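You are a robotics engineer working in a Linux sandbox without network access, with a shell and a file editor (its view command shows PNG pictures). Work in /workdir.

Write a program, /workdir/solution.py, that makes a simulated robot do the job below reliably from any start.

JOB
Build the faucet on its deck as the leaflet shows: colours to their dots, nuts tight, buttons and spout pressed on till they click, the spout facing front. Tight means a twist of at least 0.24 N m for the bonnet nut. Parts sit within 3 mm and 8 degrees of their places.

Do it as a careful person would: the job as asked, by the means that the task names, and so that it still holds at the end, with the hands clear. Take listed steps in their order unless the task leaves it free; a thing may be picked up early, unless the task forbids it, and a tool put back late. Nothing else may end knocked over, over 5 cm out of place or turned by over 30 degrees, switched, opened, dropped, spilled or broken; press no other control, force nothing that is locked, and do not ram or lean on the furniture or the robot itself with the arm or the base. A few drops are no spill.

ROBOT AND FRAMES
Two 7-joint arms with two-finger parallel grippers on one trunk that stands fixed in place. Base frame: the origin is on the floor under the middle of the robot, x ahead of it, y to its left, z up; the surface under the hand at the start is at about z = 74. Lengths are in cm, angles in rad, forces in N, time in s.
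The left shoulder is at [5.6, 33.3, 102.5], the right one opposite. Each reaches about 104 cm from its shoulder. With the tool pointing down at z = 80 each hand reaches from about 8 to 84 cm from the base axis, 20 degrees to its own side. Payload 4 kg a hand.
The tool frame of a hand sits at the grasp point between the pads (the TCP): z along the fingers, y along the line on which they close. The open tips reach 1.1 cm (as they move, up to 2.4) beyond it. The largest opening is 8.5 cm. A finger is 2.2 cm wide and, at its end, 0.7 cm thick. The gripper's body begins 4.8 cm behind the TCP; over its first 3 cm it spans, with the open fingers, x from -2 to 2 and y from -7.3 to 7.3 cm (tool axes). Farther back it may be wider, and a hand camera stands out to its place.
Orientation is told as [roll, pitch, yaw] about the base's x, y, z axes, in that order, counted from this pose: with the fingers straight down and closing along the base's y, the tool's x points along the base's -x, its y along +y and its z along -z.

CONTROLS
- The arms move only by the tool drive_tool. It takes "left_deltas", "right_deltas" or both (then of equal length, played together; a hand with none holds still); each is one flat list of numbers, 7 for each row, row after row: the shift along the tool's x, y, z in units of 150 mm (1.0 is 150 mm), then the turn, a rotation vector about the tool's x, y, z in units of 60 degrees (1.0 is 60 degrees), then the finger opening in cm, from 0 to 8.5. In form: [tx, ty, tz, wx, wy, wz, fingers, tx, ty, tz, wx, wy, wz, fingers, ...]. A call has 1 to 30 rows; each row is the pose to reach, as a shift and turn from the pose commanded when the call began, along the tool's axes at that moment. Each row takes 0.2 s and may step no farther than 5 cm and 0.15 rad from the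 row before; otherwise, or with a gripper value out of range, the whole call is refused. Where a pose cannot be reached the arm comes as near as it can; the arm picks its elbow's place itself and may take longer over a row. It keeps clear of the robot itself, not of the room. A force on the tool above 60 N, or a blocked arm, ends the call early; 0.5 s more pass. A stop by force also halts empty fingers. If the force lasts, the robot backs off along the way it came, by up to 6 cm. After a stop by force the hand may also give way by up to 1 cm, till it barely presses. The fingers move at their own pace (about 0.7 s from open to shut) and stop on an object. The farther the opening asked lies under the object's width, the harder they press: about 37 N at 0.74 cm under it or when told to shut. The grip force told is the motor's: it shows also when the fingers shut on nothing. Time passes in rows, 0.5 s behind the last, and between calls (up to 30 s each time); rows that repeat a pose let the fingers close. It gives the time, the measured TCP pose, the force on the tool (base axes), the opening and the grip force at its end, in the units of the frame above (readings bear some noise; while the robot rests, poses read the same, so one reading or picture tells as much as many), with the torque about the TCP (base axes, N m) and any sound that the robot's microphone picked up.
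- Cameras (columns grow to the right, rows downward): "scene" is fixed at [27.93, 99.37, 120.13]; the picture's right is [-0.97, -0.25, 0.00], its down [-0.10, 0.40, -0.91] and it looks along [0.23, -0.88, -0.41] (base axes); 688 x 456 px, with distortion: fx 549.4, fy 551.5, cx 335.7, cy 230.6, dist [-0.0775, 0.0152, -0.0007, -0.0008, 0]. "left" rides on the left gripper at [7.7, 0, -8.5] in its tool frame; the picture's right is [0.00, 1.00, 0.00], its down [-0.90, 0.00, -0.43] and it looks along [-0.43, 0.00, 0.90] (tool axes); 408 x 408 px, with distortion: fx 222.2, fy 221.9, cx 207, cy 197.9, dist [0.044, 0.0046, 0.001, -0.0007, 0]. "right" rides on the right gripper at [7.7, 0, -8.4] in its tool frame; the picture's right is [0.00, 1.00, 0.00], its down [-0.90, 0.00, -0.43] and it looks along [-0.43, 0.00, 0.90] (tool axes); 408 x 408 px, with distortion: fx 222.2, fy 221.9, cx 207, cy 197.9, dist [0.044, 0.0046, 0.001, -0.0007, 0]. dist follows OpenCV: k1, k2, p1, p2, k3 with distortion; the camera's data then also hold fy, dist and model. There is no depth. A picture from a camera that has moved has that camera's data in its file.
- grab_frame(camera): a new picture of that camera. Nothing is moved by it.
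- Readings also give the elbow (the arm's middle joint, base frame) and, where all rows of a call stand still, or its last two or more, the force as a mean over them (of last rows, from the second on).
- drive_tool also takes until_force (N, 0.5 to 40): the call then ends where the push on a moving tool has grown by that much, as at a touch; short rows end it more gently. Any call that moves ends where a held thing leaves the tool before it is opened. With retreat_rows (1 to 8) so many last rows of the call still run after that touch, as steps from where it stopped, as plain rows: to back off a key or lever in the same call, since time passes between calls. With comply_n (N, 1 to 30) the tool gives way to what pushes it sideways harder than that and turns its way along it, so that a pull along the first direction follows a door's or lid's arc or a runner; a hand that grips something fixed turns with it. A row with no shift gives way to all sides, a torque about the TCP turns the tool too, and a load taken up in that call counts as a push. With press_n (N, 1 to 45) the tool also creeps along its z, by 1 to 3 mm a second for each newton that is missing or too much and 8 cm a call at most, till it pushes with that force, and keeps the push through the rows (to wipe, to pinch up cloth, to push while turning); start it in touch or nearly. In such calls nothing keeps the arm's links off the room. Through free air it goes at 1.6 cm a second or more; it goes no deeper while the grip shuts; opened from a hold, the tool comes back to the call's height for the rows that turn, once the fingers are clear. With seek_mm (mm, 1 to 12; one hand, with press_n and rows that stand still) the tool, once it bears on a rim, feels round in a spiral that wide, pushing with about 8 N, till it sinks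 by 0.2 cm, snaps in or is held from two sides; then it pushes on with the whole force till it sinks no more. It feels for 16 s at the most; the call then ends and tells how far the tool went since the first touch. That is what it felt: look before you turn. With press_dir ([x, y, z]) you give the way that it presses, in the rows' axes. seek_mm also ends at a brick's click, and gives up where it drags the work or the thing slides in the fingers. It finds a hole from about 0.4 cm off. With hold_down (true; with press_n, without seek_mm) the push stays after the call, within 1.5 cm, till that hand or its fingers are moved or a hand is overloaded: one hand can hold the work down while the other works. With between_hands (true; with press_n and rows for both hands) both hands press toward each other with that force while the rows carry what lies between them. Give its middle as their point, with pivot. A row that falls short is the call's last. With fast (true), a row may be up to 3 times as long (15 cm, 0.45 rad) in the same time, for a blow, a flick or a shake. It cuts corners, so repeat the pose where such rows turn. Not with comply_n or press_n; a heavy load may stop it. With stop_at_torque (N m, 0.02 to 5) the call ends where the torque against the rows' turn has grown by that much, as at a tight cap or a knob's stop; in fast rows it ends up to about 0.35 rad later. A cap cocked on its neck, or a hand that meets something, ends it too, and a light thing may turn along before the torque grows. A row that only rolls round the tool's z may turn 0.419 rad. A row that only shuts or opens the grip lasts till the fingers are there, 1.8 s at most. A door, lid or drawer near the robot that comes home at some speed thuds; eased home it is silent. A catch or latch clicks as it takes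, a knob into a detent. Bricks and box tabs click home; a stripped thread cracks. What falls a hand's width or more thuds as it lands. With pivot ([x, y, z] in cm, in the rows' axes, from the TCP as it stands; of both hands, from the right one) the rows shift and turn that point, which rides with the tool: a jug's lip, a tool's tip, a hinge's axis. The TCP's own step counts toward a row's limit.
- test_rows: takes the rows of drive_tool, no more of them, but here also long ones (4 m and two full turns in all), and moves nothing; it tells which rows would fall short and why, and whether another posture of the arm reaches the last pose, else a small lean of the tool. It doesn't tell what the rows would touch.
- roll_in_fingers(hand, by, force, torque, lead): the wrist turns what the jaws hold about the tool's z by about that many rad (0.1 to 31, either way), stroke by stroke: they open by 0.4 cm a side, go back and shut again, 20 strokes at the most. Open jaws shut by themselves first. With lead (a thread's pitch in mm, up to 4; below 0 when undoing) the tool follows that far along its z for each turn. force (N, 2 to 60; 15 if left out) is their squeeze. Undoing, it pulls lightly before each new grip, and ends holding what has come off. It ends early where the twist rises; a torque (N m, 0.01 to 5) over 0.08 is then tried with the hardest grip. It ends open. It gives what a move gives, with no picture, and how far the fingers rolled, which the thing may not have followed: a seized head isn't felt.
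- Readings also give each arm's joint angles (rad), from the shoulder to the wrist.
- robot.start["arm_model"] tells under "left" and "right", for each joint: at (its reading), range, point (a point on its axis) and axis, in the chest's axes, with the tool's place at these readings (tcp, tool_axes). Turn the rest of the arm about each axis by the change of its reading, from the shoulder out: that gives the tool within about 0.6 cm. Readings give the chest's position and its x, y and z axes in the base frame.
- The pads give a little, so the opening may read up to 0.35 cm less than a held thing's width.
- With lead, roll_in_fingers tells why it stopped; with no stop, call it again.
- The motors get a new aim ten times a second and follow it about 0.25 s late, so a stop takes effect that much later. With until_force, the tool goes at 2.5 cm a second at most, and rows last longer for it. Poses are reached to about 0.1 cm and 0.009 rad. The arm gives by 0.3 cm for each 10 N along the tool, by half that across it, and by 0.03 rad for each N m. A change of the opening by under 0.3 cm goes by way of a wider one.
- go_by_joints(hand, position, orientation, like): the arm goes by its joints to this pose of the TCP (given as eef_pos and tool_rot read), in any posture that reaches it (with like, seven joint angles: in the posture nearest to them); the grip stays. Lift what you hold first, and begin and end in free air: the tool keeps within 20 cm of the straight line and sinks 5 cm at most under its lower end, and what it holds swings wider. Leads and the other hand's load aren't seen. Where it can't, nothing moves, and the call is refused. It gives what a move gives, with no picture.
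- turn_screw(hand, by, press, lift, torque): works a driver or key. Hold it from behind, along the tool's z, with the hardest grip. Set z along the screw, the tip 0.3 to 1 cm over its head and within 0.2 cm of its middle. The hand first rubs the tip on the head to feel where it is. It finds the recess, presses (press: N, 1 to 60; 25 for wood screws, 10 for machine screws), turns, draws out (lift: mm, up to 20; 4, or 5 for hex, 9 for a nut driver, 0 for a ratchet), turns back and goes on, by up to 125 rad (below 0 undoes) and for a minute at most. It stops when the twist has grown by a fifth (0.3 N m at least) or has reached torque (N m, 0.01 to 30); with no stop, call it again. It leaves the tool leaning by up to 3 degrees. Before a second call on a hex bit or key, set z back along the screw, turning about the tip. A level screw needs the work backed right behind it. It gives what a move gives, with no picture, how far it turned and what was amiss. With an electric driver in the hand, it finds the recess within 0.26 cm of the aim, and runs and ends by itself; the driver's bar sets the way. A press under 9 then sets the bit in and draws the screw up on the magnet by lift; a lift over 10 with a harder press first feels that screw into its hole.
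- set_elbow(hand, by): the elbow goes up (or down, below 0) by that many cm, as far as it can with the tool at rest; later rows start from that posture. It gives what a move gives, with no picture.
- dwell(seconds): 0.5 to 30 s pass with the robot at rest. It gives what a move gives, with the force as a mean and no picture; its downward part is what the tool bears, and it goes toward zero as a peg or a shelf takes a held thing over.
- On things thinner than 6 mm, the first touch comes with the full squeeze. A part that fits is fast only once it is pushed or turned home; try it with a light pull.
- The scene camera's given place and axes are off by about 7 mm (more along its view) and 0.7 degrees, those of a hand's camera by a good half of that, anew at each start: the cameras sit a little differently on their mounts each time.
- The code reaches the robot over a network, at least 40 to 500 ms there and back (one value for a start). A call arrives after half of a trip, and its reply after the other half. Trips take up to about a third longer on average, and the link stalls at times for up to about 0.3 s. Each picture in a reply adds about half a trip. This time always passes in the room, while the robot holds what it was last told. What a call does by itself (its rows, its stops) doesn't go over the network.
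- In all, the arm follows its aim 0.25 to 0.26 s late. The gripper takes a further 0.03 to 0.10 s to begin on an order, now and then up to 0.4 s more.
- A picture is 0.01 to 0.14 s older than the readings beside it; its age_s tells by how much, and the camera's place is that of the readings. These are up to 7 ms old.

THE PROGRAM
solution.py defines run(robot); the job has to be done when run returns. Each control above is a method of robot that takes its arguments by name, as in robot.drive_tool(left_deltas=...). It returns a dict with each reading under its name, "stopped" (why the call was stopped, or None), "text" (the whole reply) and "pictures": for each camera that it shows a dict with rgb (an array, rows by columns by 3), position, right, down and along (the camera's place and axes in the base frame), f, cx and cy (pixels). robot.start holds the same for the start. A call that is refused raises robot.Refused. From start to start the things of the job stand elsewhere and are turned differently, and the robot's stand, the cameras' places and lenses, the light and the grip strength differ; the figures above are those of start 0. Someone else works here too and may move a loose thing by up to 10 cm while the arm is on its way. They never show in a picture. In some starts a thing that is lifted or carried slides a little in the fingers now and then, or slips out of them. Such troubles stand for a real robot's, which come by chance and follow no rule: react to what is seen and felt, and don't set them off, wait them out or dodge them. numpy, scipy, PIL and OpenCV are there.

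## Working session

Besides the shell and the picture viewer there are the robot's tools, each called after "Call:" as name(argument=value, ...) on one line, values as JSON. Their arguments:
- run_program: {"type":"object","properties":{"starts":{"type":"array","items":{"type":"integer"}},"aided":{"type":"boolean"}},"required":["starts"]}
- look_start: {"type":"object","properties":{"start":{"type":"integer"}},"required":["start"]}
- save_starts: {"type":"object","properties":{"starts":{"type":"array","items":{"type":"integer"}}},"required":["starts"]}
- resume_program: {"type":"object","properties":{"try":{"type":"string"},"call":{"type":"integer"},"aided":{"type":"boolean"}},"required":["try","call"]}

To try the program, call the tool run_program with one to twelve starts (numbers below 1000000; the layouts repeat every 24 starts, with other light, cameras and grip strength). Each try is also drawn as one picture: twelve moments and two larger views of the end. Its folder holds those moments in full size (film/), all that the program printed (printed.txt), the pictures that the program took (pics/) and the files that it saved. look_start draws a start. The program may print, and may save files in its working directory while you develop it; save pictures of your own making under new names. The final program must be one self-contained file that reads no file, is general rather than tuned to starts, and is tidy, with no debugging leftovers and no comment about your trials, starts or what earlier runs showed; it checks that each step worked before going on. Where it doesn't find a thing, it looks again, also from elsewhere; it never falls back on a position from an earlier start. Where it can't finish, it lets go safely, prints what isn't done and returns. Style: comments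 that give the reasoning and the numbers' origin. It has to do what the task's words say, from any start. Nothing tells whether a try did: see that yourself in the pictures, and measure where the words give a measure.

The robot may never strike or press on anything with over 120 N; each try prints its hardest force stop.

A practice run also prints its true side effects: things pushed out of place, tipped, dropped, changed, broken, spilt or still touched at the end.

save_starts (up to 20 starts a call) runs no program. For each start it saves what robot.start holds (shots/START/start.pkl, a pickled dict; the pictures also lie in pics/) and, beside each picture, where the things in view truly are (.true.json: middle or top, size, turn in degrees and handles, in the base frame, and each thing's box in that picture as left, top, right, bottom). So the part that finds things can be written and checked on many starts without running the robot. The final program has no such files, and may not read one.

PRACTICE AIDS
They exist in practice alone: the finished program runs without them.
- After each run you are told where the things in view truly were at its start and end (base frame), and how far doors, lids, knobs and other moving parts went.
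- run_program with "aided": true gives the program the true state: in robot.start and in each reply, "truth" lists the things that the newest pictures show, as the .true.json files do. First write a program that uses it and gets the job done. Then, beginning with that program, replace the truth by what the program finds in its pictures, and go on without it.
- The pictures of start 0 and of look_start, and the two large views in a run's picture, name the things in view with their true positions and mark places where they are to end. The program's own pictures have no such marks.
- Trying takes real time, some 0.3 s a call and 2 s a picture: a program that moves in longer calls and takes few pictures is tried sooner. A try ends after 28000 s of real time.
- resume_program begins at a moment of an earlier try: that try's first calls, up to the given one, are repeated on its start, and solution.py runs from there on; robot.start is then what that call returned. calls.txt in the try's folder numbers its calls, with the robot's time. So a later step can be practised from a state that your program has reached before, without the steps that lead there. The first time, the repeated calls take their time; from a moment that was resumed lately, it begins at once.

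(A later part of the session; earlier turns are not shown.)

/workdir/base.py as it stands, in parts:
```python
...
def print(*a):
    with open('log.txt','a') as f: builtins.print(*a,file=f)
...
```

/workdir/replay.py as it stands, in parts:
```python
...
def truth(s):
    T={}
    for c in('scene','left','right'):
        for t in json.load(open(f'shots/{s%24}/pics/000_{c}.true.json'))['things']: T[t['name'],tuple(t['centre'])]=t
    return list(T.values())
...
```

```bash
cd /workdir && cat src/g_bench.py src/h_job.py
```

```text
# ------------------------------------------------------------------------------- the bench

LOOKING_DOWN = 0.445   # the tilt at which a hand's camera looks straight down
SURVEY_Z = TABLE + 37
# Three staggered rows of camera places, (x, tilt, ys): every spot shows in two pictures at least,
# though the fingers hide a wedge of each.
SURVEY = [(43, 0.1, range(-66, 58, 20)), (56, 0.35, range(-56, 50, 20)), (73, LOOKING_DOWN, range(-66, 58, 20))]
LEAST_SCORE = 0.22     # parts score 0.35 to 0.8, look-alikes under 0.2


class Bench:
    """What is known of the bench, and the looking that keeps it up to date."""

    def __init__(self, robot):
        self.arms = [Arm(robot, hand) for hand in ("left", "right")]
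        self.deck = self.leaflet = self.mat = None
        self.fixtures = []   # columns of the racks and holders
        self.pedestals = []  # where the gaskets lay at first
        self.loose, self.mounted = [], []

    # ---- the room

    def room(self, without=None, site=None):
        """The obstacles; but for one loose part, or for what stands on one site of the deck."""
        if self.mat is None:
            return Room([], HOLDER_TOP + SPOUT.height)
        columns = [(self.deck.outline(), DECK_TOP)] + self.fixtures
        columns += [(circle(self.deck.at(0, y, 0), 1.4), top)
                    for y, top in ((VALVE_Y, VALVE_TOP), (0, POST_TOP), (-VALVE_Y, VALVE_TOP)) if y != site]
        columns += [(circle(pos, 1.5), RACK_TOP + 0.8) for pos in self.pedestals
                    if without is None or apart(pos, without.pos) > 1.5]
        for thing in self.loose + self.mounted:
            if thing is not without and (site is None or apart(thing.pos, self.deck.at(0, site, 0)) > 1.5):
                columns += thing.columns()
        foot, yaw = self.leaflet
        for z in np.arange(0, LEAFLET_HEIGHT, 0.5):
            columns.append((rectangle(foot, yaw, (z * LEAFLET_LEAN, 18), LEAFLET_HALF), TABLE + z + 0.5))
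        return Room(columns)

    def engage(self, arm):
        """Clear the way for one arm."""
        for other in self.arms:
            if other is not arm:
                other.park(self.room())

    def picture(self, arm, eye, bearing, tilt):
        """A picture from eye, or from as near to it as the arm reaches."""
        pose = Pose(np.zeros(3), bearing, tilt)
        pose = pose.shifted(eye - pose.axes @ arm.camera.mount_pos)
        while arm.stretch(pose) > STRETCH - 2:
            pose = pose.shifted(-heading(arm.outward(pose.pos)))
        self.engage(arm)
        arm.travel(pose, self.room(), opening=0)
        return arm.look()

    def nearer_arm(self, pos):
        return min(self.arms, key=lambda arm: apart(arm.shoulder, pos))

    # ---- the first look

    def explore(self):
        for arm in self.arms:
            arm.take_posture(arm.rest)
        views = self.survey()
        for arm in self.arms:
            arm.camera.mat = mat_colour([view.rgb for view in views if view.camera is arm.camera])
        for view in views:
            view.refresh()
        self.deck = find_deck(views)
        if self.deck is None:
            views += self.survey(shift=(-6, -8))
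            self.deck = find_deck(views)
        if self.deck is None:
            raise GiveUp("the deck was not found")
        spout_views = self.spot_spout(Plan(views, *BENCH))
        self.chart(views)   # good to a cm, which is enough to go near the deck
        self.calibrate(views)
        for view in spout_views:
            view.refresh()
        self.loose = [measure(spout_views, thing, 1.0)[0] for thing in self.loose if thing.kind is SPOUT]
        self.chart(views)

    def survey(self, shift=(0, 0)):
        return [self.picture(arm, np.array([x + shift[0], y + shift[1], SURVEY_Z]), 0.0, tilt)
                for arm in self.arms for row, (x, tilt, ys) in enumerate(SURVEY)
                for y in ys[::arm.side * (1 if row % 2 else -1)] if y * arm.side > 0]

    def calibrate(self, views):
        """Close pictures of the deck, from sides that tell a camera's shift from its turn."""
        for rise in (0, 3):
            for arm in self.arms:
                y, across = arm.side * 3, -arm.side * PI / 2
                for x, y, z, bearing, tilt in ((-7, y, 22, 0, LOOKING_DOWN), (2, y, 21, 0, 0),
                                               (0, -2, 22, across, 0.25), (0, 2, 21, -across * 0.7, 0.1)):
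                    views = views + [self.picture(arm, self.deck.at(x, y, DECK_TOP + z + rise), bearing, tilt)]
            misfit = calibrate(views, self.deck)
            note("calibration", misfit, self.deck, [arm.camera.error for arm in self.arms])  # DEV
            if misfit < 0.3:
                return
        raise GiveUp("the cameras could not be calibrated on the deck")

    def blocks(self, plan, mat):
        """Outlines of the wooden racks and holders on the mat."""
        found = outlines(plan, patches(plan, "wood", TABLE + 1.3, 1.0))
        return [outline for area, outline in found if area > 10 and depth_inside(mat, outline.mean(0)) > 0]

    def spot_spout(self, plan):
        """Its arch shows well only from the side, so each block gets two pictures, farthest from the deck first."""
        mat = outlines(plan, patches(plan, "mat", TABLE, 1.0))[0][1]
        middles = [(outline.min(0) + outline.max(0)) / 2 for outline in self.blocks(plan, mat)]
        for middle in sorted(middles, key=lambda pos: -apart(pos, self.deck.pos))[:4]:
            views = [self.picture(self.nearer_arm(middle), np.r_[middle[:2] + (-5, y), SURVEY_Z], 0.0, LOOKING_DOWN)
                     for y in (-9, 9)]
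            score, spout = find_spout(views, middle, 5.4)
            note("spout", middle, score, spout and (spout.pos, spout.yaw, spout.axes[:, 2]))  # DEV
            if score > 0.12:
                self.loose.append(spout)
                return views
        return []

    def chart(self, views):
        plan = Plan(views, *BENCH)
        self.mat = outlines(plan, patches(plan, "mat", TABLE, 1.0))[0][1]
        self.leaflet = find_leaflet(views, self.deck)[:2]
        self.take_stock(plan, first=True)
        self.pedestals = [thing.pos for thing in self.loose if thing.kind is GASKET]
        self.fixtures = []
        for outline in self.blocks(plan, self.mat):
            middle = outline.mean(0)
            if any(apart(middle, pos) < 7 for pos in self.pedestals):
                self.fixtures.append((outline, TABLE + 0.6))   # the board under the gaskets
            elif all(apart(middle, thing.pos) > 1.5 for thing in self.loose if thing.kind is not SPOUT):
                self.fixtures.append((outline, TABLE + 2.4))
        dev_chart(self, views)  # DEV

    # ---- parts

    def open_ground(self, plan):
        """Where a part can lie: on the mat, 2 cm within its edge, but not under the deck or the leaflet."""
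        mat = cv2.erode(plan.covered(self.mat).astype(np.uint8), np.ones((21, 21), np.uint8), borderValue=0) > 0
        return mat & ~plan.covered(self.deck.outline()) & ~plan.covered(rectangle(*self.leaflet, (0, 18), LEAFLET_HALF))

    def take_stock(self, plan, first=False):
        """Find all parts that are not on the deck yet; the best matches claim their places first."""
        ground, wanted, offers = self.open_ground(plan), {}, []
        for kind, colour, count in KIT:
            wanted[kind, colour] = count - sum(t.kind is kind and t.colour == colour for t in self.mounted)
            if wanted[kind, colour]:
                floor = RACK_TOP if kind is GASKET else TABLE
                offers += candidates(plan, kind, colour, floor, ground, wanted[kind, colour] + 4)
        self.loose = [thing for thing in self.loose if thing.kind is SPOUT]
        for score, thing in sorted(offers, key=lambda offer: -offer[0]):
            clash = any(apart(thing.pos, other.pos) < 0.8 * (thing.kind.radius + other.kind.radius)
                        for other in self.loose if other.kind is not SPOUT)
            if score > LEAST_SCORE and wanted[thing.kind, thing.colour] and not clash:
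                wanted[thing.kind, thing.colour] -= 1
                self.loose.append(thing)
                note("stock", thing.name, round(score, 2), thing.pos, round(thing.yaw, 2))  # DEV
            elif score > 0.15:  # DEV
                note("  rejected", thing.name, round(score, 2), thing.pos)  # DEV
        note("missing", [(k.name, c, n) for (k, c), n in wanted.items() if n])  # DEV

    def sight(self, views, thing, span):
        """Look for one part within span of its known place; if it is there, it gets its new place."""
        if thing.kind is SPOUT:
            # Seen end-on, its place cannot be bettered, only confirmed.
            offers = [(measure(views, thing, 0.3)[1], thing)]
        else:
            plan = Plan(views, thing.pos - span - 4, thing.pos + span + 4)
            ground = self.open_ground(plan) & (np.hypot(plan.x - thing.pos[0], plan.y - thing.pos[1]) < span)
            offers = [(score, found) for score, found in candidates(plan, thing.kind, thing.colour, thing.pos[2], ground, 3)
                      if all(apart(found.pos, other.pos) > 2 for other in self.loose if other is not thing)]
        score, found = max(offers, key=lambda offer: offer[0], default=(0, None))
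        note("sight", thing.name, span, round(score, 2), found and found.pos - thing.pos, found and round(found.yaw - thing.yaw, 2))  # DEV
        if score > LEAST_SCORE:
            thing.pos, thing.axes = found.pos, found.axes
        return score > LEAST_SCORE

    def restock(self):
        self.take_stock(Plan(self.survey(), *BENCH))


# --------------------------------------------------------------------------------- the job

NUT_TORQUE = 0.36   # 0.24 is asked; the wrist's reading scatters by some 0.04
NUT_PITCH = 2.0     # mm
NUT_TIGHT = 2.2     # height of the tight nut over the deck


@dataclass(eq=False)
class Step:
    """One picture of the leaflet: which part, on which site along the deck, and its foot's height over the deck."""
    kind: Kind
    colour: str
    site: float
    seat: float

    def __str__(self):
        place = {0: "middle post", HOLE_Y: "sprayer hole"}.get(self.site, "left valve" if self.site > 0 else "right valve")
        return f"{self.colour + ' ' if self.colour else ''}{self.kind.name} at the {place}"


def leaflet_steps(sides):
    steps = [Step(GASKET, None, site, 0.0) for site in (VALVE_Y, 0, -VALVE_Y)]
    for colour in ("red", "blue"):
        site = sides[colour] * VALVE_Y
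        steps += [Step(CARTRIDGE, colour, site, 0.85), Step(NUT, None, site, 2.75), Step(COVER, None, site, 0.4),
                  Step(HANDLE, None, site, 5.1), Step(BUTTON, colour, site, 7.1)]
    return steps + [Step(BUSH, None, 0, 0.8), Step(FLANGE, None, 0, 0.4), Step(SPOUT, None, 0, 2.8),
                    Step(COLLAR, None, HOLE_Y, -1.8), Step(SPRAYER, None, HOLE_Y, -1.2)]


class Job(Bench):

    def goal(self, step):
        """The part of a step as it is to stand: handles square to the deck, the spout's outlet to the front."""
        return Thing(step.kind, step.colour, self.deck.at(0, step.site, DECK_TOP + step.seat), turn((self.deck.yaw + PI) * UP))

    def rim(self, step):
        """The highest point of what already stands on a step's site."""
        return float(self.room().tops(np.array([self.goal(step).pos]), 0.5)[0])

    def plan_step(self, thing, step):
        # The fingers may end below a gasket, so on the deck it is let go a little above its seat.
        goal = self.goal(step)
        goal.pos[2] += max(0.05 - step.kind.tip, 0)
        return plan_carry(self.arms, thing, self.room(without=thing), goal, self.room(without=thing, site=step.site), step.kind.lean)

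    # ---- taking and leaving

    def approach(self, thing, planner):
        """Hover over a part and measure it, till it stays where it is.  Returns the plan for it."""
        for _ in range(4):
            carry, was = planner(thing), thing.pos
            if carry is None:
                raise Trouble(f"no way to grip the {thing.name}")
            arm, take = carry.arm, carry.take
            self.engage(arm)
            arm.travel(take.shifted(-8 * take.axes[:, 2]), self.room(), opening=min(thing.kind.width + 4, 8.5))
            view = arm.look()
            if not self.sight([view], thing, 2.5) and not self.sight([view], thing, 12):
                raise Missing(thing)
            if apart(was, thing.pos) < 1.5:
                bearing = min(grip_bearings(thing, take.bearing), key=lambda b: abs(b - take.bearing))
                return replace(carry, take=grip_pose(thing, bearing, take.tilt))
        raise Trouble(f"the {thing.name} does not stay in its place")

    def pick(self, thing, carry):
        arm, take, kind = carry.arm, carry.take, thing.kind
        arm.opening = kind.width + ROOM_TO_GRIP
        body = gripper_points(arm.opening)
        over = max(self.room().lowest(take, body, 1.25) + 0.8, take.pos[2] + 1.5)
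        arm.move(take.at_height(max(over, arm.aim.pos[2])), take.at_height(over))
        if arm.lower(take.pos[2], 4, 0.5) and arm.pose().pos[2] > take.pos[2] + 0.4:
            raise Trouble(f"the fingers met something on their way to the {thing.name}")
        arm.settle(take)
        arm.set_jaws(kind.width - 1.5)
        note("grip", thing.name, arm.read("width"), arm.read("gripper_force"), arm.pose().pos - take.pos, round(take.bearing, 2), take.tilt)  # DEV
        if abs(arm.read("width") - kind.width) > 0.3 or arm.read("gripper_force") < 5:
            arm.set_jaws(kind.width + ROOM_TO_GRIP)
            raise Trouble(f"the jaws did not close on the {thing.name}")
        if kind is HANDLE:
            thing.axes = turn((arm.pose().bearing + PI / 4) * UP)   # the jaws square it to themselves
        arm.held = thing.within(*arm.frame())
        arm.held.pos[1] = 0                                         # and they draw any part to their middle
        self.loose.remove(thing)
        dev_held(arm, "gripped")  # DEV
        if thing.pos[2] > TABLE + 1:
            arm.move(arm.aim.shifted((4 if kind is SPOUT else 1.5) * UP), step=0.7)   # gently off its peg

    def holding_pose(self, arm, pos, bearing):
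        """The pose in which the held part stands upright with its foot at pos."""
        axis = arm.held.axes[:, 2]
        pose = Pose(np.zeros(3), bearing, np.arctan2(axis[0], -axis[2]))
        return pose.shifted(pos - pose.axes @ arm.held.pos)

    def let_go(self, arm):
        """Open without pushing, and rise clear of the part.  Returns the part."""
        thing = arm.load()
        arm.drive(2 * [replace(arm.aim, pos=arm.pose().pos)])
        arm.held = None
        arm.set_jaws(thing.kind.width + ROOM_TO_LET_GO)
        clear = thing.surface()[:, 2].max() + 1.0 + tip_reach(arm.opening)
        arm.move(arm.aim.at_height(max(clear, arm.aim.pos[2] + 6)), step=2.0)
        return thing

    def set_down(self, arm, spot, bearing):
        pose = self.holding_pose(arm, spot, bearing)
        arm.travel(pose, self.room())
        arm.lower(pose.pos[2] - 1.0, 3, 0.25)
        thing = self.let_go(arm)
        thing.pos[2], thing.axes = TABLE, turn(thing.yaw * UP)
        self.loose.append(thing)
        return thing

    def free_spots(self, thing, toward):
        """Bare places on the mat for a part, the least out of its way first."""
        spots = np.array([(x, y, TABLE) for x in np.arange(36, 76, 3.0) for y in np.arange(-54, 55, 3.0)])
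        spots = spots[self.room(without=thing).tops(spots, 5.0) < TABLE + 0.1]
        spots = [spot for spot in spots if depth_inside(self.mat, spot) > 7]
        return sorted(spots, key=lambda spot: apart(spot, thing.pos) + apart(spot, toward))

    def bring_nearer(self, thing, step):
        """Set a part down where an arm can take it on to its place."""
        room = self.room(without=thing)
        for spot in self.free_spots(thing, self.goal(step).pos):
            there = replace(thing, pos=spot)

            def planner(part):
                return plan_carry(self.arms, part, room, there, room, TILTS[-1])

            if planner(thing) and self.plan_step(there, step):
                carry = self.approach(thing, planner)
                self.pick(thing, carry)
                return self.set_down(carry.arm, spot, carry.put.bearing)
        raise Trouble(f"the {thing.name} cannot be reached")

    # ---- setting in

    def insert(self, arm, step, bearing):
        """Lower the held part to its seat; wherever it bears too early, feel round for the way on."""
        goal, rim = self.goal(step), self.rim(step)
        if step.kind is SPOUT:
            bearing = arm.aim.bearing + wrap(goal.yaw - arm.held.carried(arm.aim.pos, arm.aim.axes).yaw)
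        seated = self.holding_pose(arm, goal.pos, bearing)
        above = seated.shifted((rim + 0.7 - goal.pos[2]) * UP)
        arm.travel(above, self.room())
        arm.move(above)
        arm.settle(above)
        dev_held(arm, "above")  # DEV
        was, seeks = np.inf, 0
        for _ in range(10):
            # A chamfer's sideways push ends the call too, but leaves the hand nearer the middle.
            touched = arm.lower(seated.pos[2] - 0.6, 4 if was == np.inf else 7, 0.3)
            high = arm.load().pos[2] - goal.pos[2]
            note("insert", step, touched, round(high, 2), arm.load().pos[:2] - goal.pos[:2], arm.heard)  # DEV
            if high < 0.45:
                return
            if high > was - 0.1:
                if seeks == 2:
                    break
                arm.drive([arm.aim], press_n=8, seek_mm=4, press_dir=(-UP @ arm.aim.axes).tolist())
                arm.aim, seeks = arm.pose(), seeks + 1
            was = high
        raise Trouble(f"the {step.kind.name} did not go on")

    def press_home(self, arm):
        """Press the held part down, harder each time, till it clicks."""
        for force in (10, 20, 30):
            if "snap" in arm.heard or "click" in arm.heard:
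                return
            arm.lower(arm.aim.pos[2] - 0.03 * force - 0.6, force, 0.15)
            arm.drive(2 * [replace(arm.aim, pos=arm.pose().pos)])
            note("press", force, arm.load().pos, arm.heard)  # DEV
        if "snap" not in arm.heard and "click" not in arm.heard:
            raise Trouble("no click was heard")

    def tighten(self, nut, step):
        room = self.room(site=step.site)
        cost, pose, arm = min(((*best_grip(arm, nut, 0.0, room, ROOM_TO_GRIP), arm) for arm in self.arms), key=lambda o: o[0])
        self.engage(arm)
        arm.travel(pose, self.room(), opening=NUT.width + ROOM_TO_GRIP)
        arm.lower(pose.pos[2], 4, 0.5)
        arm.settle(pose)
        rolled = 0.0
        for _ in range(3):
            stop = arm.call("roll_in_fingers", hand=arm.hand, by=25, lead=NUT_PITCH, torque=NUT_TORQUE)
            arm.aim, arm.opening = arm.pose(), arm.read("width")
            rolled += arm.reply["fingers rolled"]
            note("roll", rolled, stop, arm.aim.pos - pose.pos, arm.heard)  # DEV
            if stop:
                break
        arm.move(arm.aim.shifted(8 * UP), step=2.0)
        if "torque asked" not in stop:
            raise GiveUp("the nut did not come tight")
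        nut.pos[2] = DECK_TOP + NUT_TIGHT

    def mount(self, step):
        parts = [thing for thing in self.loose if (thing.kind, thing.colour) == (step.kind, step.colour)]
        if not parts:
            raise Missing(None)
        plans = [(self.plan_step(thing, step), thing) for thing in parts]
        plan, thing = min(plans, key=lambda p: p[0].cost + 0.01 * apart(p[1].pos, self.goal(step).pos) if p[0] else np.inf)
        note("plan", step, thing.pos, plan and (plan.arm.hand, round(plan.cost, 2), plan.take, round(plan.put.bearing, 2)))  # DEV
        if plan is None:
            thing = self.bring_nearer(thing, step)
        carry = self.approach(thing, lambda part: self.plan_step(part, step))
        self.pick(thing, carry)
        arm = carry.arm
        arm.heard = ""
        self.insert(arm, step, carry.put.bearing)
        if step.kind in (BUTTON, SPOUT):
            self.press_home(arm)
        self.let_go(arm)
        part = self.goal(step)
        self.mounted.append(part)
        dev_after(arm, part)  # DEV
        if step.kind is NUT:
            self.tighten(part, step)

    def recover(self, trouble):
        for arm in self.arms:
            if arm.held:
                arm.move(arm.aim.shifted(3 * UP), step=1.0)
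                spot = self.free_spots(arm.load(), arm.load().pos)[0]
                self.set_down(arm, spot, arm.aim.bearing)
        if isinstance(trouble, (Dropped, Missing)):
            self.restock()

    def build(self):
        self.explore()
        for step in leaflet_steps(self.deck.sides):
            for _ in range(3):
                try:
                    self.mount(step)
                    break
                except Trouble as trouble:
                    print(f"{step}: {trouble}")
                    self.recover(trouble)
            else:
                print(f"NOT DONE {step}")
        for arm in self.arms:
            arm.park(self.room())
        print("done")
        dev_final(self)  # DEV


def run(robot):
    Job(robot).build()
```

```bash
cd /workdir && cat dev.py wrapper.py wrapper_exp.py ed.py summ.py show.sh t_held.py replay.py; ls runs | tail -30
```

```text
"""development wrapper: logs every call and keeps pictures"""
import sys,os,pickle,builtins,time,traceback,re
import numpy as np
np.set_printoptions(suppress=True,precision=2,linewidth=250)
class State: t=0; n=0; truth=None; pics=0; robot=None
def log(*a):
    with open('log.txt','a') as f: builtins.print('%6.1f #%d'%(State.t,State.n),*a,file=f)
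class Wrap:
    def __init__(s,r): s.r=r; s.start=r.start; s.Refused=r.Refused
    def __getattr__(s,name):
        def f(**kw):
            r=getattr(s.r,name)(**kw); State.n+=1; State.t=r.get('time_s',State.t)
            if r.get('truth'): State.truth=r['truth']
            h=kw.get('hand') or ('left' if 'left_deltas' in kw else 'right')
            if name!='grab_frame' and h+'_eef_pos' in r:
                o={k:v for k,v in kw.items() if 'deltas' not in k and k not in('hand','position','orientation','like','press_dir')}
                ex={k:v for k,v in r.items() if not re.match('(left|right)(_| joints)|chest|text|truth|pictures|time_s|stopped',k)}
                log('  .',name[:5],h[0],len(kw.get(h+'_deltas',[]))//7,o or '',r[h+'_eef_pos'],r[h+'_tool_rot'],'F',r[h+'_force'],'T',r[h+'_torque'],'w',r[h+'_width'],r[h+'_gripper_force'],'j',np.round(r[h+'_joint angles'],1),(r['stopped'] or '').split(';')[0],ex or '')
            elif r.get('heard'): log('  . heard',r['heard'])
            return r
        return f
def install(F):
    def dev_look(arm,reply):
        pickle.dump(dict(pic=reply['pictures'][arm.hand],hand=arm.hand,frame=arm.frame(),keys=list(reply),width=arm.read('width'),truth=reply.get('truth'),error=arm.camera.error,mat=arm.camera.mat,mount=(arm.camera.mount_pos,arm.camera.mount_axes),held=arm.held and (arm.held.kind.name,arm.held.colour,arm.held.pos,arm.held.axes)),open('p%04d.pkl'%State.n,'wb'))
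    def tr(th):
        if not State.truth: return None
        c=th.pos+th.axes[:,2]*th.kind.height/2
        T=[t for t in State.truth if th.kind.name in t['name'] and np.linalg.norm(np.array(t['centre'])-c)<4]
        return [(np.array(t['centre'])-c,t['tilt'],t['yaw']) for t in T]
    def dev_held(arm,tag):
        v=arm.look(); th=arm.load(); x,y,z=v.tool_axes.T
        d=F.unit(np.cross(y,th.pos-v.eye))
        p,a,q=F.fit([v],th.kind.shape,th.pos,th.axes,[F.slide(d,1.0)])
        log('held',tag,th.name,'across %.2f q %.2f'%((p-th.pos)@d,q),'true',[(e@v.tool_axes,t,yw) for e,t,yw in tr(th) or []])
    def dev_after(arm,th):
        v=arm.look()
        p,a,q=F.fit([v],th.kind.shape,th.pos,th.axes,[F.slide(F.UP,1.5)])
        p2,a2,q2=F.fit([v],th.kind.shape,th.pos,th.axes,F.on_table(0.4))
        log('after',th.name,'dz %.2f q %.2f'%(p[2]-th.pos[2],q),(p2-th.pos)[:2],'q %.2f'%q2,'true',tr(th))
    def dev_chart(b,views):
        log('leaflet',b.leaflet,'fixtures',[(o.min(0)[:2],o.max(0)[:2],z) for o,z in b.fixtures])
        import cv2
        r=b.room(); im=cv2.applyColorMap(np.clip((r.widened[0]-74)*16,0,255).astype(np.uint8),cv2.COLORMAP_TURBO)
        cv2.polylines(im,[np.round((b.mat[:,1::-1]-r.LOW[::-1])/r.CELL).astype(np.int32)],True,(255,255,255))
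        cv2.imwrite('room.png',im[-100:100:-1,-100:100:-1])
    def dev_final(b):
        for y in (9,-9):
            b.picture(b.nearer_arm(b.deck.at(0,y,0)),b.deck.at(-8,y,110),0.0,0.445)
        for a in b.arms: a.park(b.room())
        log('deck',b.deck)
    F.dev_final=dev_final
    F.note=log; F.print=lambda *a:log('PRINT',*a); F.dev_look=dev_look; F.dev_held=dev_held; F.dev_after=dev_after; F.dev_chart=dev_chart
def run(robot,fn=None):
    import faucet as F
    install(F); t=time.process_time()
    try: (fn or F.run)(Wrap(robot))
    except Exception: log('CRASH',traceback.format_exc()); print('CRASH')
    log('END cpu',time.process_time()-t)
import sys
sys.path.insert(0,'/workdir')
import cv2; cv2.setNumThreads(1)
import dev
def run(robot): dev.run(robot)
import sys,os
sys.path.insert(0,'/workdir')
import cv2; cv2.setNumThreads(1)
import dev, faucet as F, numpy as np
from faucet import *
from dev import log
def nut(robot):
    j=F.Job(robot); j.explore(); steps=leaflet_steps(j.deck.sides)
    def tighten(nut,step):
        room=j.room(site=step.site)
        cost,pose,arm=min(((*best_grip(a,nut,0.0,room,ROOM_TO_GRIP),a) for a in j.arms),key=lambda o:o[0])
        j.engage(arm); arm.travel(pose,j.room(),opening=NUT.width+ROOM_TO_GRIP); arm.lower(pose.pos[2],4,0.5); arm.settle(pose)
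        for _ in range(3):
            stop=arm.call("roll_in_fingers",hand=arm.hand,by=25,lead=NUT_PITCH,torque=0.12); arm.aim,arm.opening=arm.pose(),arm.read("width")
            log('!roll',arm.reply['text'].split('\n')[0][:200],stop,arm.reply['fingers rolled'])
            if stop: break
        arm.move(replace(arm.aim,bearing=pose.bearing+0.8)); arm.settle(replace(arm.aim,pos=pose.pos-0.3*UP))
        arm.set_jaws(0)
        for k in range(14):
            arm.drive([replace(arm.aim,bearing=arm.aim.bearing-0.06*i) for i in (1,2,2,2,2,2)])
            a=arm.read('torque'); arm.call('dwell',seconds=1.0); b=arm.read('torque'); arm.call('dwell',seconds=1.0)
            log('!turn',k,round(arm.pose().bearing-pose.bearing,3),a,b,arm.read('torque'),arm.read('force'),arm.read('gripper_force'),arm.heard)
            if a[2]>0.5: break
        log('!text',arm.reply['text'])
        arm.set_jaws(5.5); arm.move(arm.aim.shifted(8*UP),step=2.0); arm.look()
    j.tighten=tighten
    j.mount(steps[3]); j.mount(steps[4])
def collar(robot):
    j=F.Job(robot); j.explore(); step=leaflet_steps(j.deck.sides)[-2]
    th=[t for t in j.loose if t.kind is COLLAR][0]
    carry=j.approach(th,lambda p:j.plan_step(p,step)); j.pick(th,carry); arm=carry.arm; goal=j.goal(step)
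    seated=j.holding_pose(arm,goal.pos,carry.put.bearing); over=seated.shifted(2.1*UP)
    arm.travel(over,j.room())
    high=lambda:arm.load().pos[2]-goal.pos[2]
    for k in range(14):
        off=0.17*heading(seated.bearing+(k//2)*2*PI/7) if k else 0*UP
        arm.move(over.shifted(off)); arm.settle(over.shifted(off)); e=arm.pose().pos-seated.pos
        arm.lower(seated.pos[2]-0.4,3,0.15); h0=high(); n=0
        if h0>0.45:
            if k%2:
                arm.drive([arm.aim],press_n=4,seek_mm=3); arm.aim=arm.pose(); n=arm.reply['stopped']; arm.lower(seated.pos[2]-0.4,4,0.15)
            else:
                for n,nd in enumerate([*circle(0*UP,0.12,6),*circle(0*UP,0.22,10)]):
                    arm.settle(over.shifted(off+nd)); arm.lower(seated.pos[2]-0.4,3,0.15)
                    if high()<0.45: break
        h1=high(); e1=arm.pose().pos-seated.pos
        arm.move(arm.aim.at_height(over.pos[2]+0.3),step=0.6); dev.State.truth=None; arm.look()
        log('!collar',k,'seek' if k%2 else 'peck',e[:2],'%.2f %.2f'%(h0,h1),e1[:2],n,[(t['tilt']) for t in dev.State.truth or [] if 'collar' in t['name']])
        if h1>0.45 and abs(h1-1.8)>0.15: break
def run(robot):
    c=[t['centre'] for t in robot.start['truth'] if 'deck' in t['name']][0]
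    dev.run(robot,nut if min(apart(c,(56.5,-6.2)),apart(c,(58.3,-18)))<0.3 else collar)
def sub(f,a,b):
    f='/workdir/'+f; s=open(f).read(); assert s.count(a)==1,(f,s.count(a),a); open(f,'w').write(s.replace(a,b))
def between(f,a,b,new):
    f='/workdir/'+f; s=open(f).read(); i=s.index(a); j=s.index(b,i) if b else len(s); open(f,'w').write(s[:i]+new+s[j:])
import sys,re,glob
def summ(d,full=False):
    out=[];seeks=[]
    for l in open(d+'/log.txt'):
        l=l.rstrip().replace('array','').replace('np.float64','')
        m=re.match(r' *([\d.]+) #(\d+) (.*)',l)
        if not m: out.append(l); continue
        t,n,s=m.groups(); keep=False
        if s.startswith(('PRINT','CRASH','press','!')): keep=True
        if s.startswith('missing') and s!='missing []': keep=True
        if s.startswith('END'): keep=True
        if s.startswith('calibration'): keep=float(s.split()[1])>0.12; s=s[:20]
        if s.startswith('sight'):
            v=re.search(r'\[(.*?)\]',s); sc=float(re.search(r' (2\.5|12) ([\d.]+)',s).group(2))
            keep=sc<0.3 or not v or max(abs(float(x)) for x in v.group(1).split())>0.4
        if s.startswith('held'):
            a=float(re.search(r'across (\S+)',s).group(1)); v=re.search(r'true \[\(+\[(.*?)\]\), (\d+)',s)
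            keep=abs(a)>0.3 or bool(v and (max(abs(float(x)) for x in v.group(1).split(','))>0.3 or int(v.group(2))>3))
        if s.startswith('after'):
            v=re.search(r'true \[\(+\[(.*?)\]\), (\d+)',s); keep=bool(v and (max(abs(float(x)) for x in v.group(1).split(','))>0.25 or int(v.group(2))>2))
        if s.startswith('plan'): keep=s.endswith('None')
        if s.startswith('  .'):
            if 'seek_mm' in s: seeks.append(n)
            keep=bool(re.search(r"thud|pop|crack|reach|block|above 60|left the tool",s))
            s=re.sub(r' j \[.*?\]','',s)
        if s.startswith('roll'): keep='torque' in s and not 16<float(s.split()[1])<22
        if keep: out.append(f'{t} #{n} {s[:230]}')
    print('==',d,'seeks',len(seeks)); print('\n'.join(out))
for a in sys.argv[1:]:
    for d in sorted(glob.glob(f'runs/{a}*'),key=lambda d:int(d.split('start')[1])): summ(d)
show () 
{ 
    awk -v a=$2 -v b=$3 '{n=substr($2,2)+0; if(n>=a&&n<=b)print}' runs/$1/log.txt | sed 's/array//g; s/np.float64//g; s/ j \[[^]]*\]//' | cut -c1-${4:-230}
}
from replay import *
KS={k.name:k for k in [k for k,c,n in KIT]+[SPOUT]}
def cases(pats,tag):
    for run in sorted(sum((glob.glob(f'runs/{a}*') for a in pats),[])):
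        for m in re.finditer(r'#(\d+) held '+tag,open(run+'/log.txt').read()):
            n=int(m.group(1)); d=pickle.load(open(f'{run}/p{n:04d}.pkl','rb'))
            c=Camera.__new__(Camera); c.mount_pos,c.mount_axes=d['mount']; c.error=d['error']; c.mat=d['mat']
            v=mkview(d,c); nm,col,p,a=d['held']; th=Thing(KS[nm],col,p,a).carried(v.tool_pos,v.tool_axes)
            cen=th.pos+th.axes[:,2]*th.kind.height/2
            T=[t for t in d['truth'] or [] if nm in t['name'] and np.linalg.norm(np.array(t['centre'])-cen)<4]
            yield run,n,v,th,(np.array(T[0]['centre'])-cen if T else None),(T[0]['tilt'] if T else None)
if __name__=='__main__':
    R={}
    for run,n,v,th,e,tilt in cases(('012','013','015'),'gripped'):
        if e is None or tilt>10: continue
        y=v.tool_axes[:,1]; x=unit(np.cross(UP,y)); x*=np.sign(x@v.tool_axes[:,0])
        p,a,q=fit([v],th.kind.shape,th.pos,th.axes,[slide(x,0.35)])
        p2,a,q2=fit([v],th.kind.shape,th.pos,th.axes,[slide(x,0.35),slide(y,0.2)])
        R.setdefault(th.kind.name,[]).append((e@x,e@y,e[2],e@x-(p-th.pos)@x,e@x-(p2-th.pos)@x,(p2-th.pos)@y,q,q2))
    print('kind: true x,y,z | x after 1-dof | x after 2-dof | fitted y | q q2')
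    for k,r in R.items(): r=np.array(r); print('%-15s'%k,len(r),'mean',r.mean(0),'sd',r.std(0)[:6],'minq',r[:,6:].min(0))
"""offline: rebuild views from a run's pickles"""
from faucet import *
import faucet as F, pickle, glob, json, sys, time, resource, re
np.set_printoptions(suppress=True,precision=2,linewidth=220)
F.note=lambda *a:None
for n in('dev_chart','dev_look'): setattr(F,n,lambda *a:None)
def mkview(d,c):
    if 'frame' not in d:
        p=d['pic']; A=Rotation.from_matrix(np.array([p['right'],p['down'],p['along']]).T).as_matrix()@c.mount_axes.T
        d['frame']=(p['position']-A@c.mount_pos,A)
    return View(d['pic'],c,d['width'],*d['frame'])
def load(run,upto=10**9,calibrated=True,lo=0):
    fs=sorted(glob.glob(run+'/p0*.pkl')); cams={}; out=[]
    for f in fs:
        n=int(f[-8:-4])
        if n>upto+250: break
        d=pickle.load(open(f,'rb')); h=d['hand']
        if h not in cams:
            c=cams[h]=Camera.__new__(Camera); c.mount_pos,c.mount_axes=d['mount']; c.error=np.zeros(6)
        cams[h].mat=d['mat']
        if calibrated: cams[h].error=d['error']
        if lo<=n<=upto: out.append((n,d))
    V=[]
    for n,d in out:
        v=mkview(d,cams[d['hand']]); v.n=n; v.d={k:d[k] for k in('truth','held','hand')}; V.append(v)
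    return V
def truth(s):
    T={}
    for c in('scene','left','right'):
        for t in json.load(open(f'shots/{s%24}/pics/000_{c}.true.json'))['things']: T[t['name'],tuple(t['centre'])]=t
    return list(T.values())
def draw(view,th,col=(0,255,255),im=None,sc=2):
    if im is None: im=cv2.resize(view.rgb[:,:,::-1].copy(),None,fx=sc,fy=sc,interpolation=cv2.INTER_CUBIC)
    p,a=seen_edges(th.kind.shape,(view.eye-th.pos)@th.axes); p=p@th.axes.T+th.pos
    for u in view.pixels(p[view.shows(p)]): im[int(round(u[1]*sc+(sc-1)/2)),int(round(u[0]*sc+(sc-1)/2))]=col
    return im
def crop(im,view,pos,r,sc=2):
    u=(view.pixels(pos)*sc).astype(int); im=cv2.copyMakeBorder(im,r,r,r,r,0); u=np.clip(u,0,408*sc-1)
    return im[u[1]:u[1]+2*r,u[0]:u[0]+2*r]
if __name__=='__main__':
    V=load('runs/013_start3',45); t=time.process_time(); b=Bench.__new__(Bench); b.loose=[];b.mounted=[];b.pedestals=[]
    b.deck=find_deck(V[:10]); find_spout(V[10:12],np.array([66,-50,74.]),5.4); b.chart(V[:10]); calibrate(V[:10]+V[12:],b.deck); b.chart(V[:10])
    print(len(b.loose),'cpu',time.process_time()-t,'peak MB',resource.getrusage(resource.RUSAGE_SELF).ru_maxrss/1024)
013_start4
013_start5
013_start6
013_start7
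013_start8
013_start9
014_start13
014_start14
014_start15
014_start16
014_start17
014_start18
014_start20
014_start21
014_start22
014_start23
015_start25
015_start26
015_start29
015_start32
015_start33
015_start34
015_start35
015_start36
015_start38
015_start44
016_start33
016_start36
016_start38
016_start44
```

View /workdir/start0/pics/000_scene.png

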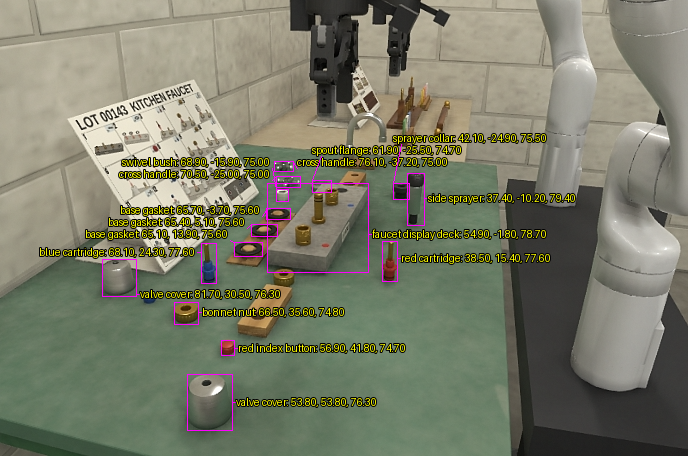

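```bash
cd /workdir && python3 -c "
from replay import *
for t in truth(0): print(t)
"; ls v pics | head -80; cat runs/015_start38/printed.txt | tail -30
```

```text
{'name': 'faucet display deck', 'centre': [54.9, -1.8, 78.7], 'size': [37.0, 11.0, 9.4], 'yaw': -90.0, 'tilt': 0, 'foot_top_z': [74.0, 83.4], 'box': [185, 173, 404, 234]}
{'name': 'base gasket', 'centre': [65.1, 13.9, 75.6], 'size': [5.2, 5.2, 0.4], 'yaw': -88.0, 'tilt': 0, 'foot_top_z': [75.4, 75.8], 'box': [340, 236, 368, 258]}
{'name': 'base gasket', 'centre': [65.4, 5.1, 75.6], 'size': [5.2, 5.2, 0.4], 'yaw': -88.0, 'tilt': 0, 'foot_top_z': [75.4, 75.8], 'box': [316, 238, 323, 246]}
{'name': 'base gasket', 'centre': [65.7, -3.7, 75.6], 'size': [5.2, 5.2, 0.4], 'yaw': -88.0, 'tilt': 0, 'foot_top_z': [75.4, 75.8], 'box': [255, 238, 280, 258]}
{'name': 'red cartridge', 'centre': [38.5, 15.4, 77.6], 'size': [2.6, 2.6, 7.1], 'yaw': 116.0, 'tilt': 0, 'foot_top_z': [74.0, 81.1], 'box': [400, 100, 419, 118]}
{'name': 'valve cover', 'centre': [53.8, 53.8, 76.3], 'size': [5.2, 5.2, 4.7], 'yaw': -70.0, 'tilt': 0, 'foot_top_z': [74.0, 78.7]}
{'name': 'cross handle', 'centre': [70.5, -25.0, 75.0], 'size': [6.0, 6.0, 2.0], 'yaw': -90.0, 'tilt': 0, 'foot_top_z': [74.0, 76.0], 'box': [155, 253, 182, 276]}
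{'name': 'blue cartridge', 'centre': [68.1, 24.3, 77.6], 'size': [2.6, 2.6, 7.1], 'yaw': -55.0, 'tilt': 0, 'foot_top_z': [74.0, 81.1], 'box': [391, 252, 418, 276]}
{'name': 'valve cover', 'centre': [81.7, 30.5, 76.3], 'size': [5.2, 5.2, 4.7], 'yaw': -52.0, 'tilt': 0, 'foot_top_z': [74.0, 78.7], 'box': [392, 292, 420, 320]}
{'name': 'cross handle', 'centre': [76.1, -37.2, 75.0], 'size': [6.0, 6.0, 2.0], 'yaw': -16.0, 'tilt': 0, 'foot_top_z': [74.0, 76.0]}
{'name': 'spout flange', 'centre': [61.9, -25.5, 74.7], 'size': [5.2, 5.2, 1.4], 'yaw': -95.0, 'tilt': 0, 'foot_top_z': [74.0, 75.4], 'box': [151, 218, 177, 242]}
{'name': 'swivel bush', 'centre': [68.9, -15.9, 75.0], 'size': [2.8, 2.8, 2.0], 'yaw': 102.0, 'tilt': 0, 'foot_top_z': [74.0, 76.0], 'box': [203, 250, 216, 266]}
{'name': 'sprayer collar', 'centre': [42.1, -24.9, 75.5], 'size': [4.2, 4.2, 3.0], 'yaw': -77.0, 'tilt': 0, 'foot_top_z': [74.0, 77.0], 'box': [142, 122, 169, 150]}
{'name': 'side sprayer', 'centre': [37.4, -10.2, 79.4], 'size': [3.5, 3.5, 10.8], 'yaw': -65.0, 'tilt': 0, 'foot_top_z': [74.0, 84.8], 'box': [239, 92, 273, 123]}
{'name': 'bonnet nut', 'centre': [66.5, 35.6, 74.8], 'size': [3.6, 3.6, 1.6], 'yaw': 73.0, 'tilt': 0, 'foot_top_z': [74.0, 75.6]}
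{'name': 'red index button', 'centre': [56.9, 41.8, 74.7], 'size': [1.9, 1.9, 1.4], 'yaw': 90.0, 'tilt': 0, 'foot_top_z': [74.0, 75.3]}
pics:

v:
a.png
b.png
c.png
g0.png
g1.png
g2.png
g3.png
l0.png
l1.png
l2.png
```

```bash
cd /workdir && ls runs/015_start38 | head -20; ls runs/015_start38/film; ls runs/015_start38/*.png; ls runs | head -30; df -h /workdir | tail -1; du -sh runs
```

```text
calls.txt
film
film.png
log.txt
p0004.pkl
p0006.pkl
p0008.pkl
p0010.pkl
p0012.pkl
p0014.pkl
p0016.pkl
p0018.pkl
p0020.pkl
p0023.pkl
p0025.pkl
p0027.pkl
p0029.pkl
p0031.pkl
p0033.pkl
p0035.pkl
00_0s.png
01_26s.png
02_62s.png
03_93s.png
04_133s.png
05_175s.png
06_235s.png
07_297s.png
08_452s.png
09_575s.png
10_851s.png
11_1000s.png
runs/015_start38/film.png
runs/015_start38/room.png
003_start2
004_start0
005_start0
006_start0
006_start14
006_start19
006_start4
007_start0
007_start14
007_start19
007_start4
008_start0
008_start19
009_start0
010_start0
010_start24
011_start0
012_start0
012_start19
013_start1
013_start10
013_start11
013_start12
013_start2
013_start3
013_start4
013_start5
013_start6
013_start7
013_start8
/dev/vda        252G  3.3G   78G   4% /
1.8G	runs
```

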